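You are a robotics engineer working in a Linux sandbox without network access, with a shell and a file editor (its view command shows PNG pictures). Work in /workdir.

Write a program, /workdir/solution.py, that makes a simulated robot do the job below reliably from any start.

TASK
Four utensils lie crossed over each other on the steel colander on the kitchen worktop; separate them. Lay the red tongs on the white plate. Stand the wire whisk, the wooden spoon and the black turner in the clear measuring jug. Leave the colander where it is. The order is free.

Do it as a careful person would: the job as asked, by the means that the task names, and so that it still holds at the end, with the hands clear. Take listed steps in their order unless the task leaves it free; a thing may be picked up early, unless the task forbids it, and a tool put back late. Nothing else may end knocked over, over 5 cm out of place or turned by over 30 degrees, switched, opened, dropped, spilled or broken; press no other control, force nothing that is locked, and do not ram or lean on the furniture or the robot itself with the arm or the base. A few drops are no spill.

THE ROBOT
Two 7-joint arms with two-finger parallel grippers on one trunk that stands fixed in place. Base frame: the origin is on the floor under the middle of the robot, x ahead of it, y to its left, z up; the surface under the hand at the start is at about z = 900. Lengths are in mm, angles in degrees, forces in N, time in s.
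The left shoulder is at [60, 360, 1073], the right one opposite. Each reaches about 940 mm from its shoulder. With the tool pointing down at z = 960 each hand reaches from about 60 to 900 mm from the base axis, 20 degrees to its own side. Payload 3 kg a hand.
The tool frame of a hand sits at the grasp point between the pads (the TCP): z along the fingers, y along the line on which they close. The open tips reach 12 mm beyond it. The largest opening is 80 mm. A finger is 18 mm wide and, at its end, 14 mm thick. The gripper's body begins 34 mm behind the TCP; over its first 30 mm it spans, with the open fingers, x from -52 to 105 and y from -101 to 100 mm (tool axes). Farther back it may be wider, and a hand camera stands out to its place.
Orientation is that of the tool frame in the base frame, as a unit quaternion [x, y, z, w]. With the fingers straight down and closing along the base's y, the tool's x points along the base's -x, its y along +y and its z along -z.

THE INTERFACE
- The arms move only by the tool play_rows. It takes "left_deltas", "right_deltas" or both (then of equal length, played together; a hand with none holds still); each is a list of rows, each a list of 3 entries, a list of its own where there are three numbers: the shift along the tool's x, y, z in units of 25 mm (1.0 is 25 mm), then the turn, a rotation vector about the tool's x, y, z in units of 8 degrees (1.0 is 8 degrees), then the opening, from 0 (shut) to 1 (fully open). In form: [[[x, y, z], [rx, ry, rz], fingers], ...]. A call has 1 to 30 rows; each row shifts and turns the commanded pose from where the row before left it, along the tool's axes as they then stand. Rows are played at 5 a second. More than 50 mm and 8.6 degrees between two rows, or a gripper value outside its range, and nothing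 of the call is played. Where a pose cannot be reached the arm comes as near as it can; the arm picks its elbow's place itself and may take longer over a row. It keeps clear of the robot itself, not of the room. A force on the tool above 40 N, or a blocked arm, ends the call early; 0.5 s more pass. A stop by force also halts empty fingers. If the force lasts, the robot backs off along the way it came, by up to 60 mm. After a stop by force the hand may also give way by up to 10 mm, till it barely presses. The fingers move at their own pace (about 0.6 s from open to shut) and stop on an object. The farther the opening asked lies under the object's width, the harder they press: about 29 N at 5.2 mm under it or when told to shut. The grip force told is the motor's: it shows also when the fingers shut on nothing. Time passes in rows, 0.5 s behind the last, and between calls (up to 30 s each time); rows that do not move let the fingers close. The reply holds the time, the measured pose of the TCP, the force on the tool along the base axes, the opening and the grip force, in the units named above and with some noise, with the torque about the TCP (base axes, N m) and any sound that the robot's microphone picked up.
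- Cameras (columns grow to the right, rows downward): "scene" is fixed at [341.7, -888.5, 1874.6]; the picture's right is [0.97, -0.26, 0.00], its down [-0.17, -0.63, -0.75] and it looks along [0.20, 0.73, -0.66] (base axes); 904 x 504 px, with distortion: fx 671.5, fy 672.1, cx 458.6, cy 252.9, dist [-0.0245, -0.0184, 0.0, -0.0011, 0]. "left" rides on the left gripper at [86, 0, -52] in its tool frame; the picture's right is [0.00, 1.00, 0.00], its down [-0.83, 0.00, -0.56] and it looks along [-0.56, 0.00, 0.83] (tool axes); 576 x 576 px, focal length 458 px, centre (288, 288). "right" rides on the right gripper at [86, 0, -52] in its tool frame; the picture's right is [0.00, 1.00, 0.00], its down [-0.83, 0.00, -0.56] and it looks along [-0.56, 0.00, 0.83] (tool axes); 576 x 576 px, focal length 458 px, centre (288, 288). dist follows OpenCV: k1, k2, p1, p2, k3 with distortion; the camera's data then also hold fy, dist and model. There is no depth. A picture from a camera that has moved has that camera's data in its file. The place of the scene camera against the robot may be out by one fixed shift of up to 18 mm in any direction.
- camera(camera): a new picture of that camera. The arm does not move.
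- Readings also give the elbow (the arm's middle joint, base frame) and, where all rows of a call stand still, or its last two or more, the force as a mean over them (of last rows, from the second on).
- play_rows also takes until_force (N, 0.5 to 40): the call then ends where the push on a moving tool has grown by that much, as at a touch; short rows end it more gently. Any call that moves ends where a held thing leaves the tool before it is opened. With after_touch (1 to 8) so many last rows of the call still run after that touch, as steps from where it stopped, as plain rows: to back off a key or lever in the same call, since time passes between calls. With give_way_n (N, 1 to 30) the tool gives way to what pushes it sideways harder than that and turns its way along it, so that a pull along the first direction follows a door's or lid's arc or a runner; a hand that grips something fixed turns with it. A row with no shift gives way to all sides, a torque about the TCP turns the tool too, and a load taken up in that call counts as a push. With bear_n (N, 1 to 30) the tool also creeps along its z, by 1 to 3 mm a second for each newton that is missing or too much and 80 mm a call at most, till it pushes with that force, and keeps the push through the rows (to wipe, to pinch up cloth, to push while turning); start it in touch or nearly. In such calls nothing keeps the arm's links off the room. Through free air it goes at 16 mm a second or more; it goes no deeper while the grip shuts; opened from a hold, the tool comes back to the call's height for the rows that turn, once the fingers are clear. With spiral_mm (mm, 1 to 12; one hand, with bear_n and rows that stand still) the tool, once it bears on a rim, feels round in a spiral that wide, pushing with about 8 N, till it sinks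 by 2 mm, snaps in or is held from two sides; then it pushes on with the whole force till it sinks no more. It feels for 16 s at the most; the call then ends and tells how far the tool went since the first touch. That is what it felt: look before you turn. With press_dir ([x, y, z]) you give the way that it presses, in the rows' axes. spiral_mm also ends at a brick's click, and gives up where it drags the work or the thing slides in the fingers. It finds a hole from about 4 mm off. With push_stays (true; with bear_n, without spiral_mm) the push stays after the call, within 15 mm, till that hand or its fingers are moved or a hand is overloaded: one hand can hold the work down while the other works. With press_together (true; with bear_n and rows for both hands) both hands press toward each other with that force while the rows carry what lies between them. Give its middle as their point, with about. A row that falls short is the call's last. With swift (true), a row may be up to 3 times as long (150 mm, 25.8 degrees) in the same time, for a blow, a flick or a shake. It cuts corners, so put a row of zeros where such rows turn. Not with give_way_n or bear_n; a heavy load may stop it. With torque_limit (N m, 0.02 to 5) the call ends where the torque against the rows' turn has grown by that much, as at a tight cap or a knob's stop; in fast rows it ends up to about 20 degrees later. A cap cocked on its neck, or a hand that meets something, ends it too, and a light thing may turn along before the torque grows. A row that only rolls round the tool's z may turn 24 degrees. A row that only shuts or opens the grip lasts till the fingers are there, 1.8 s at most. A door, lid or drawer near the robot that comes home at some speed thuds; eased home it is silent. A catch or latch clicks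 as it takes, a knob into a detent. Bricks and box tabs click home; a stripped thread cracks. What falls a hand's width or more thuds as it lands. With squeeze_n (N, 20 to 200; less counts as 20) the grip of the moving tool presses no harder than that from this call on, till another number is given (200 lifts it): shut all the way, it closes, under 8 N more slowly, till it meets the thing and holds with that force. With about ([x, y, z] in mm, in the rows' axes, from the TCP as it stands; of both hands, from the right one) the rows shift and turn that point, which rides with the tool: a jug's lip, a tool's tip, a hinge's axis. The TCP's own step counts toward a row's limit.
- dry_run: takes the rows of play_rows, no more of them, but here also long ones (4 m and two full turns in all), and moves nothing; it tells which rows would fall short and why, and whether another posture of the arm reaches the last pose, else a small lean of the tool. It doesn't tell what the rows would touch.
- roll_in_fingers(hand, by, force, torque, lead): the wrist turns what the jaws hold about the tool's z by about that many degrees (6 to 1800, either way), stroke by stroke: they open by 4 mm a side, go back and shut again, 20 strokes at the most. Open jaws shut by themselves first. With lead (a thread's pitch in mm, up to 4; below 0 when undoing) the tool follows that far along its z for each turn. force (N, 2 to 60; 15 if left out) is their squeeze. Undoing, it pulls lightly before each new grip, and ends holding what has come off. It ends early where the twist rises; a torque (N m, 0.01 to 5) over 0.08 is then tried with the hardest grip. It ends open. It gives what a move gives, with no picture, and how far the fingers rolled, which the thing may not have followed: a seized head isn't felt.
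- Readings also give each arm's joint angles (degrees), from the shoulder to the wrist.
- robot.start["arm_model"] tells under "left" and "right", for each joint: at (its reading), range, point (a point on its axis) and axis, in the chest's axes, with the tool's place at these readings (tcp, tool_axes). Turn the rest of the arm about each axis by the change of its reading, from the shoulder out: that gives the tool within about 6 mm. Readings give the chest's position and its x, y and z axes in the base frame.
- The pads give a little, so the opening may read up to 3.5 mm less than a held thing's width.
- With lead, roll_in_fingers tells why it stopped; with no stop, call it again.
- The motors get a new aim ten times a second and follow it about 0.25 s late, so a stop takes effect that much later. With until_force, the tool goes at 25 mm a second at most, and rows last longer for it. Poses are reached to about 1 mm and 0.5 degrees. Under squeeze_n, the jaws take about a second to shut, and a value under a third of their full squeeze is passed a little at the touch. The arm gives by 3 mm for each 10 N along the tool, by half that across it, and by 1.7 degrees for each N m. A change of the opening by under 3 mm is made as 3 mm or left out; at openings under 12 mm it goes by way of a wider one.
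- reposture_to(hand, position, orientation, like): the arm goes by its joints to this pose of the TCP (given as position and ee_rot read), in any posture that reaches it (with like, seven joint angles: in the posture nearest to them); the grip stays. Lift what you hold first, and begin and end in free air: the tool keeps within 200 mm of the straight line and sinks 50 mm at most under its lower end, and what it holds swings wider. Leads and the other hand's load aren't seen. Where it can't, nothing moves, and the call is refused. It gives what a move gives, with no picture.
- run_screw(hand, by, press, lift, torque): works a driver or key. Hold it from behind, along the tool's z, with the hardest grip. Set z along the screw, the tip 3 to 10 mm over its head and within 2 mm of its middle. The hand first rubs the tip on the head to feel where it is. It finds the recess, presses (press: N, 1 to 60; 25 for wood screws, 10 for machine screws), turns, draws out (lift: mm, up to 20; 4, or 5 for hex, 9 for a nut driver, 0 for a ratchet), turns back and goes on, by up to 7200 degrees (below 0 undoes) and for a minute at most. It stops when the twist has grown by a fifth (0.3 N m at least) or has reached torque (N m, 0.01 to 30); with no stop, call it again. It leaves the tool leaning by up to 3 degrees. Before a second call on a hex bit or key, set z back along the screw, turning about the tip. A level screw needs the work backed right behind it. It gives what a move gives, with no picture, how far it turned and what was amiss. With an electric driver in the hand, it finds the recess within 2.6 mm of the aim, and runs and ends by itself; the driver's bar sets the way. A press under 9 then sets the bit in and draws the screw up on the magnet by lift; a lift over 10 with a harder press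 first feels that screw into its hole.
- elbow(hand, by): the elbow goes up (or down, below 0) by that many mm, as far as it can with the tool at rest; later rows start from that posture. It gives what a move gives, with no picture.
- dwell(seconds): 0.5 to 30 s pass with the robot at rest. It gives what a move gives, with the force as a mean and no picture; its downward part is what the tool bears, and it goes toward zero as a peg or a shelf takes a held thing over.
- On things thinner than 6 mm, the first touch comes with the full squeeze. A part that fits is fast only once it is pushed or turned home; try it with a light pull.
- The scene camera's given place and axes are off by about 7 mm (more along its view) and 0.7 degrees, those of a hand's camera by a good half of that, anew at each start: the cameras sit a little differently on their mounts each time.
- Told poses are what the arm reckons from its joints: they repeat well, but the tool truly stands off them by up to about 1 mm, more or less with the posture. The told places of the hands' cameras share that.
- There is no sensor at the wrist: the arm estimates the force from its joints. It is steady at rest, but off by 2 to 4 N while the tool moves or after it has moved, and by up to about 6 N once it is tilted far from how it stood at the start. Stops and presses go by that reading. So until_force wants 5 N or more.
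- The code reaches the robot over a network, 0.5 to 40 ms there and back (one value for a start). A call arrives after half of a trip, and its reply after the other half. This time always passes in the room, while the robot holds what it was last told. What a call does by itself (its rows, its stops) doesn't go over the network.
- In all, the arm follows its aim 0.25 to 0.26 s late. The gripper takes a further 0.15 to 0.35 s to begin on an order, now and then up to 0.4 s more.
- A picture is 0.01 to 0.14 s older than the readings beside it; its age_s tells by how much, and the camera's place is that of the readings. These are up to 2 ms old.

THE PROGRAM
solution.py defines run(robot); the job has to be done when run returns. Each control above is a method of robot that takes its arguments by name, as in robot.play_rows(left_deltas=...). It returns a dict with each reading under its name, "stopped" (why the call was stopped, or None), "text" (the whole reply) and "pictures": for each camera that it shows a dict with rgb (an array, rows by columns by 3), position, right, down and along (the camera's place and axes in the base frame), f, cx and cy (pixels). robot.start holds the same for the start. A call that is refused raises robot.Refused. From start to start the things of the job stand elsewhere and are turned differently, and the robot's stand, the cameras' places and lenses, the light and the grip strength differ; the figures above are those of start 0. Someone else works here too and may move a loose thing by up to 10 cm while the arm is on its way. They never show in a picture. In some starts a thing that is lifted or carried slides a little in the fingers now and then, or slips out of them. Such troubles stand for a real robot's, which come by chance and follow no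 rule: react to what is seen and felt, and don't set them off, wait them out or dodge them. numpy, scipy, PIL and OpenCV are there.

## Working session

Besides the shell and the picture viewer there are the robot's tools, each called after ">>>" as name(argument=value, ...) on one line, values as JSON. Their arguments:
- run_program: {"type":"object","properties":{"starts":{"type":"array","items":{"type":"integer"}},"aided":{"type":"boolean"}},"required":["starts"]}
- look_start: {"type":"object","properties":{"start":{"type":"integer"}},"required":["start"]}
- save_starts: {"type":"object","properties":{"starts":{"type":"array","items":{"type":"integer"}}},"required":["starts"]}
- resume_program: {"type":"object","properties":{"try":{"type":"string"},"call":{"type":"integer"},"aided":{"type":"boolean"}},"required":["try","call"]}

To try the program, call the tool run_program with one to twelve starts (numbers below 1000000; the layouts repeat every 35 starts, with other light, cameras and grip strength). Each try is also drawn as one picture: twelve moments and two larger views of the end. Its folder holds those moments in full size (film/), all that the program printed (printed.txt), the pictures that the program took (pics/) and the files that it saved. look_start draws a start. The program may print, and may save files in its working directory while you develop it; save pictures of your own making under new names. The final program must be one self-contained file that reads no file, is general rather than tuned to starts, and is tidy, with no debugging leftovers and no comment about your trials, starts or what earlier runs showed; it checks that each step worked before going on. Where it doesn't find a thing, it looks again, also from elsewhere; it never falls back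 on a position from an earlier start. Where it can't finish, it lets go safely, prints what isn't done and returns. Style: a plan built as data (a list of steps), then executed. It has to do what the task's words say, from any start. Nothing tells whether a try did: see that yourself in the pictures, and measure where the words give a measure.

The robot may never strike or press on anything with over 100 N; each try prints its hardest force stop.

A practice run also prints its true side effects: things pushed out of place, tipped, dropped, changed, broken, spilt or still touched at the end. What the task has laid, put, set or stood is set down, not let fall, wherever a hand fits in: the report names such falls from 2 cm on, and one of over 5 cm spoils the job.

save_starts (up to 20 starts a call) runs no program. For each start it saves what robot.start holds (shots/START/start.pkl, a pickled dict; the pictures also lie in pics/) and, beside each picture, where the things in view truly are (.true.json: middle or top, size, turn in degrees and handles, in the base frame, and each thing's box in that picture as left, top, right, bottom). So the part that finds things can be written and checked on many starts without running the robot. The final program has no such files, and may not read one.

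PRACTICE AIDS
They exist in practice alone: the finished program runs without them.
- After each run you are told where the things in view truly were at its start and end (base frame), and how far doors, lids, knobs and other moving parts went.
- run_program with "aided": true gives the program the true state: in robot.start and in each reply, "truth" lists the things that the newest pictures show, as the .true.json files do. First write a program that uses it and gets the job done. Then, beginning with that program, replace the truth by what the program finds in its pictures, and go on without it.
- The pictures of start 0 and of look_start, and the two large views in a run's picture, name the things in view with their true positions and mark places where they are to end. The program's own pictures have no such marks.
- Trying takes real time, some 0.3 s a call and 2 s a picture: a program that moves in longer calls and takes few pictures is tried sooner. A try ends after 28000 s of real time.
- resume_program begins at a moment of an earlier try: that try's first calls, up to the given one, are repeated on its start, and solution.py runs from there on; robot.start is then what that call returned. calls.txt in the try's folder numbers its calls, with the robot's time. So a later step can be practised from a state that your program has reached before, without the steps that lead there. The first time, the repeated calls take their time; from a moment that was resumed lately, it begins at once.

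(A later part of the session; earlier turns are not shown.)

View /workdir/v/end2975.png

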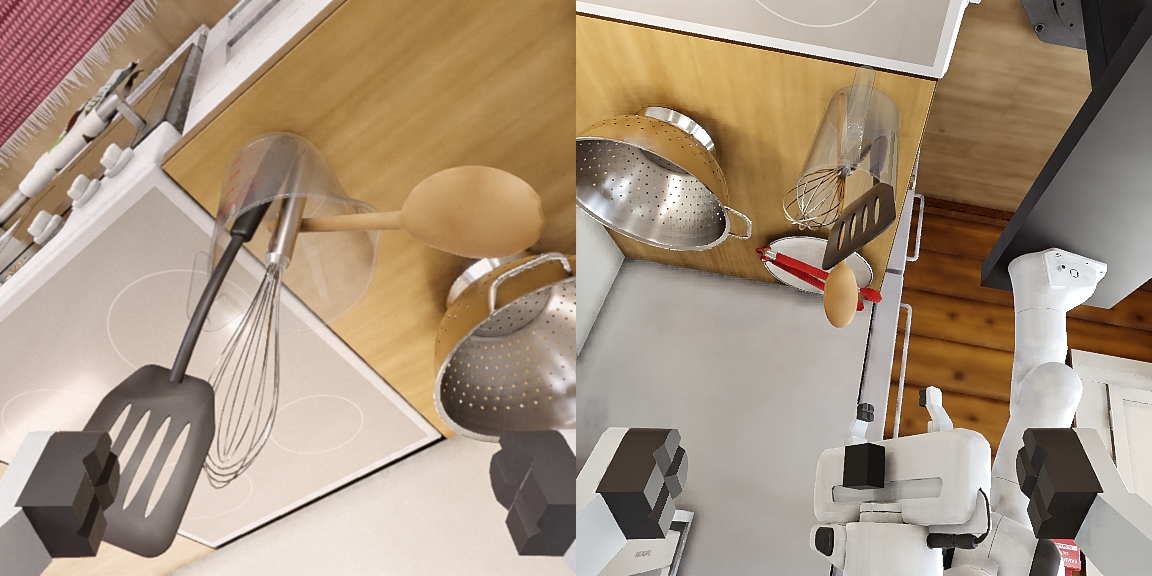

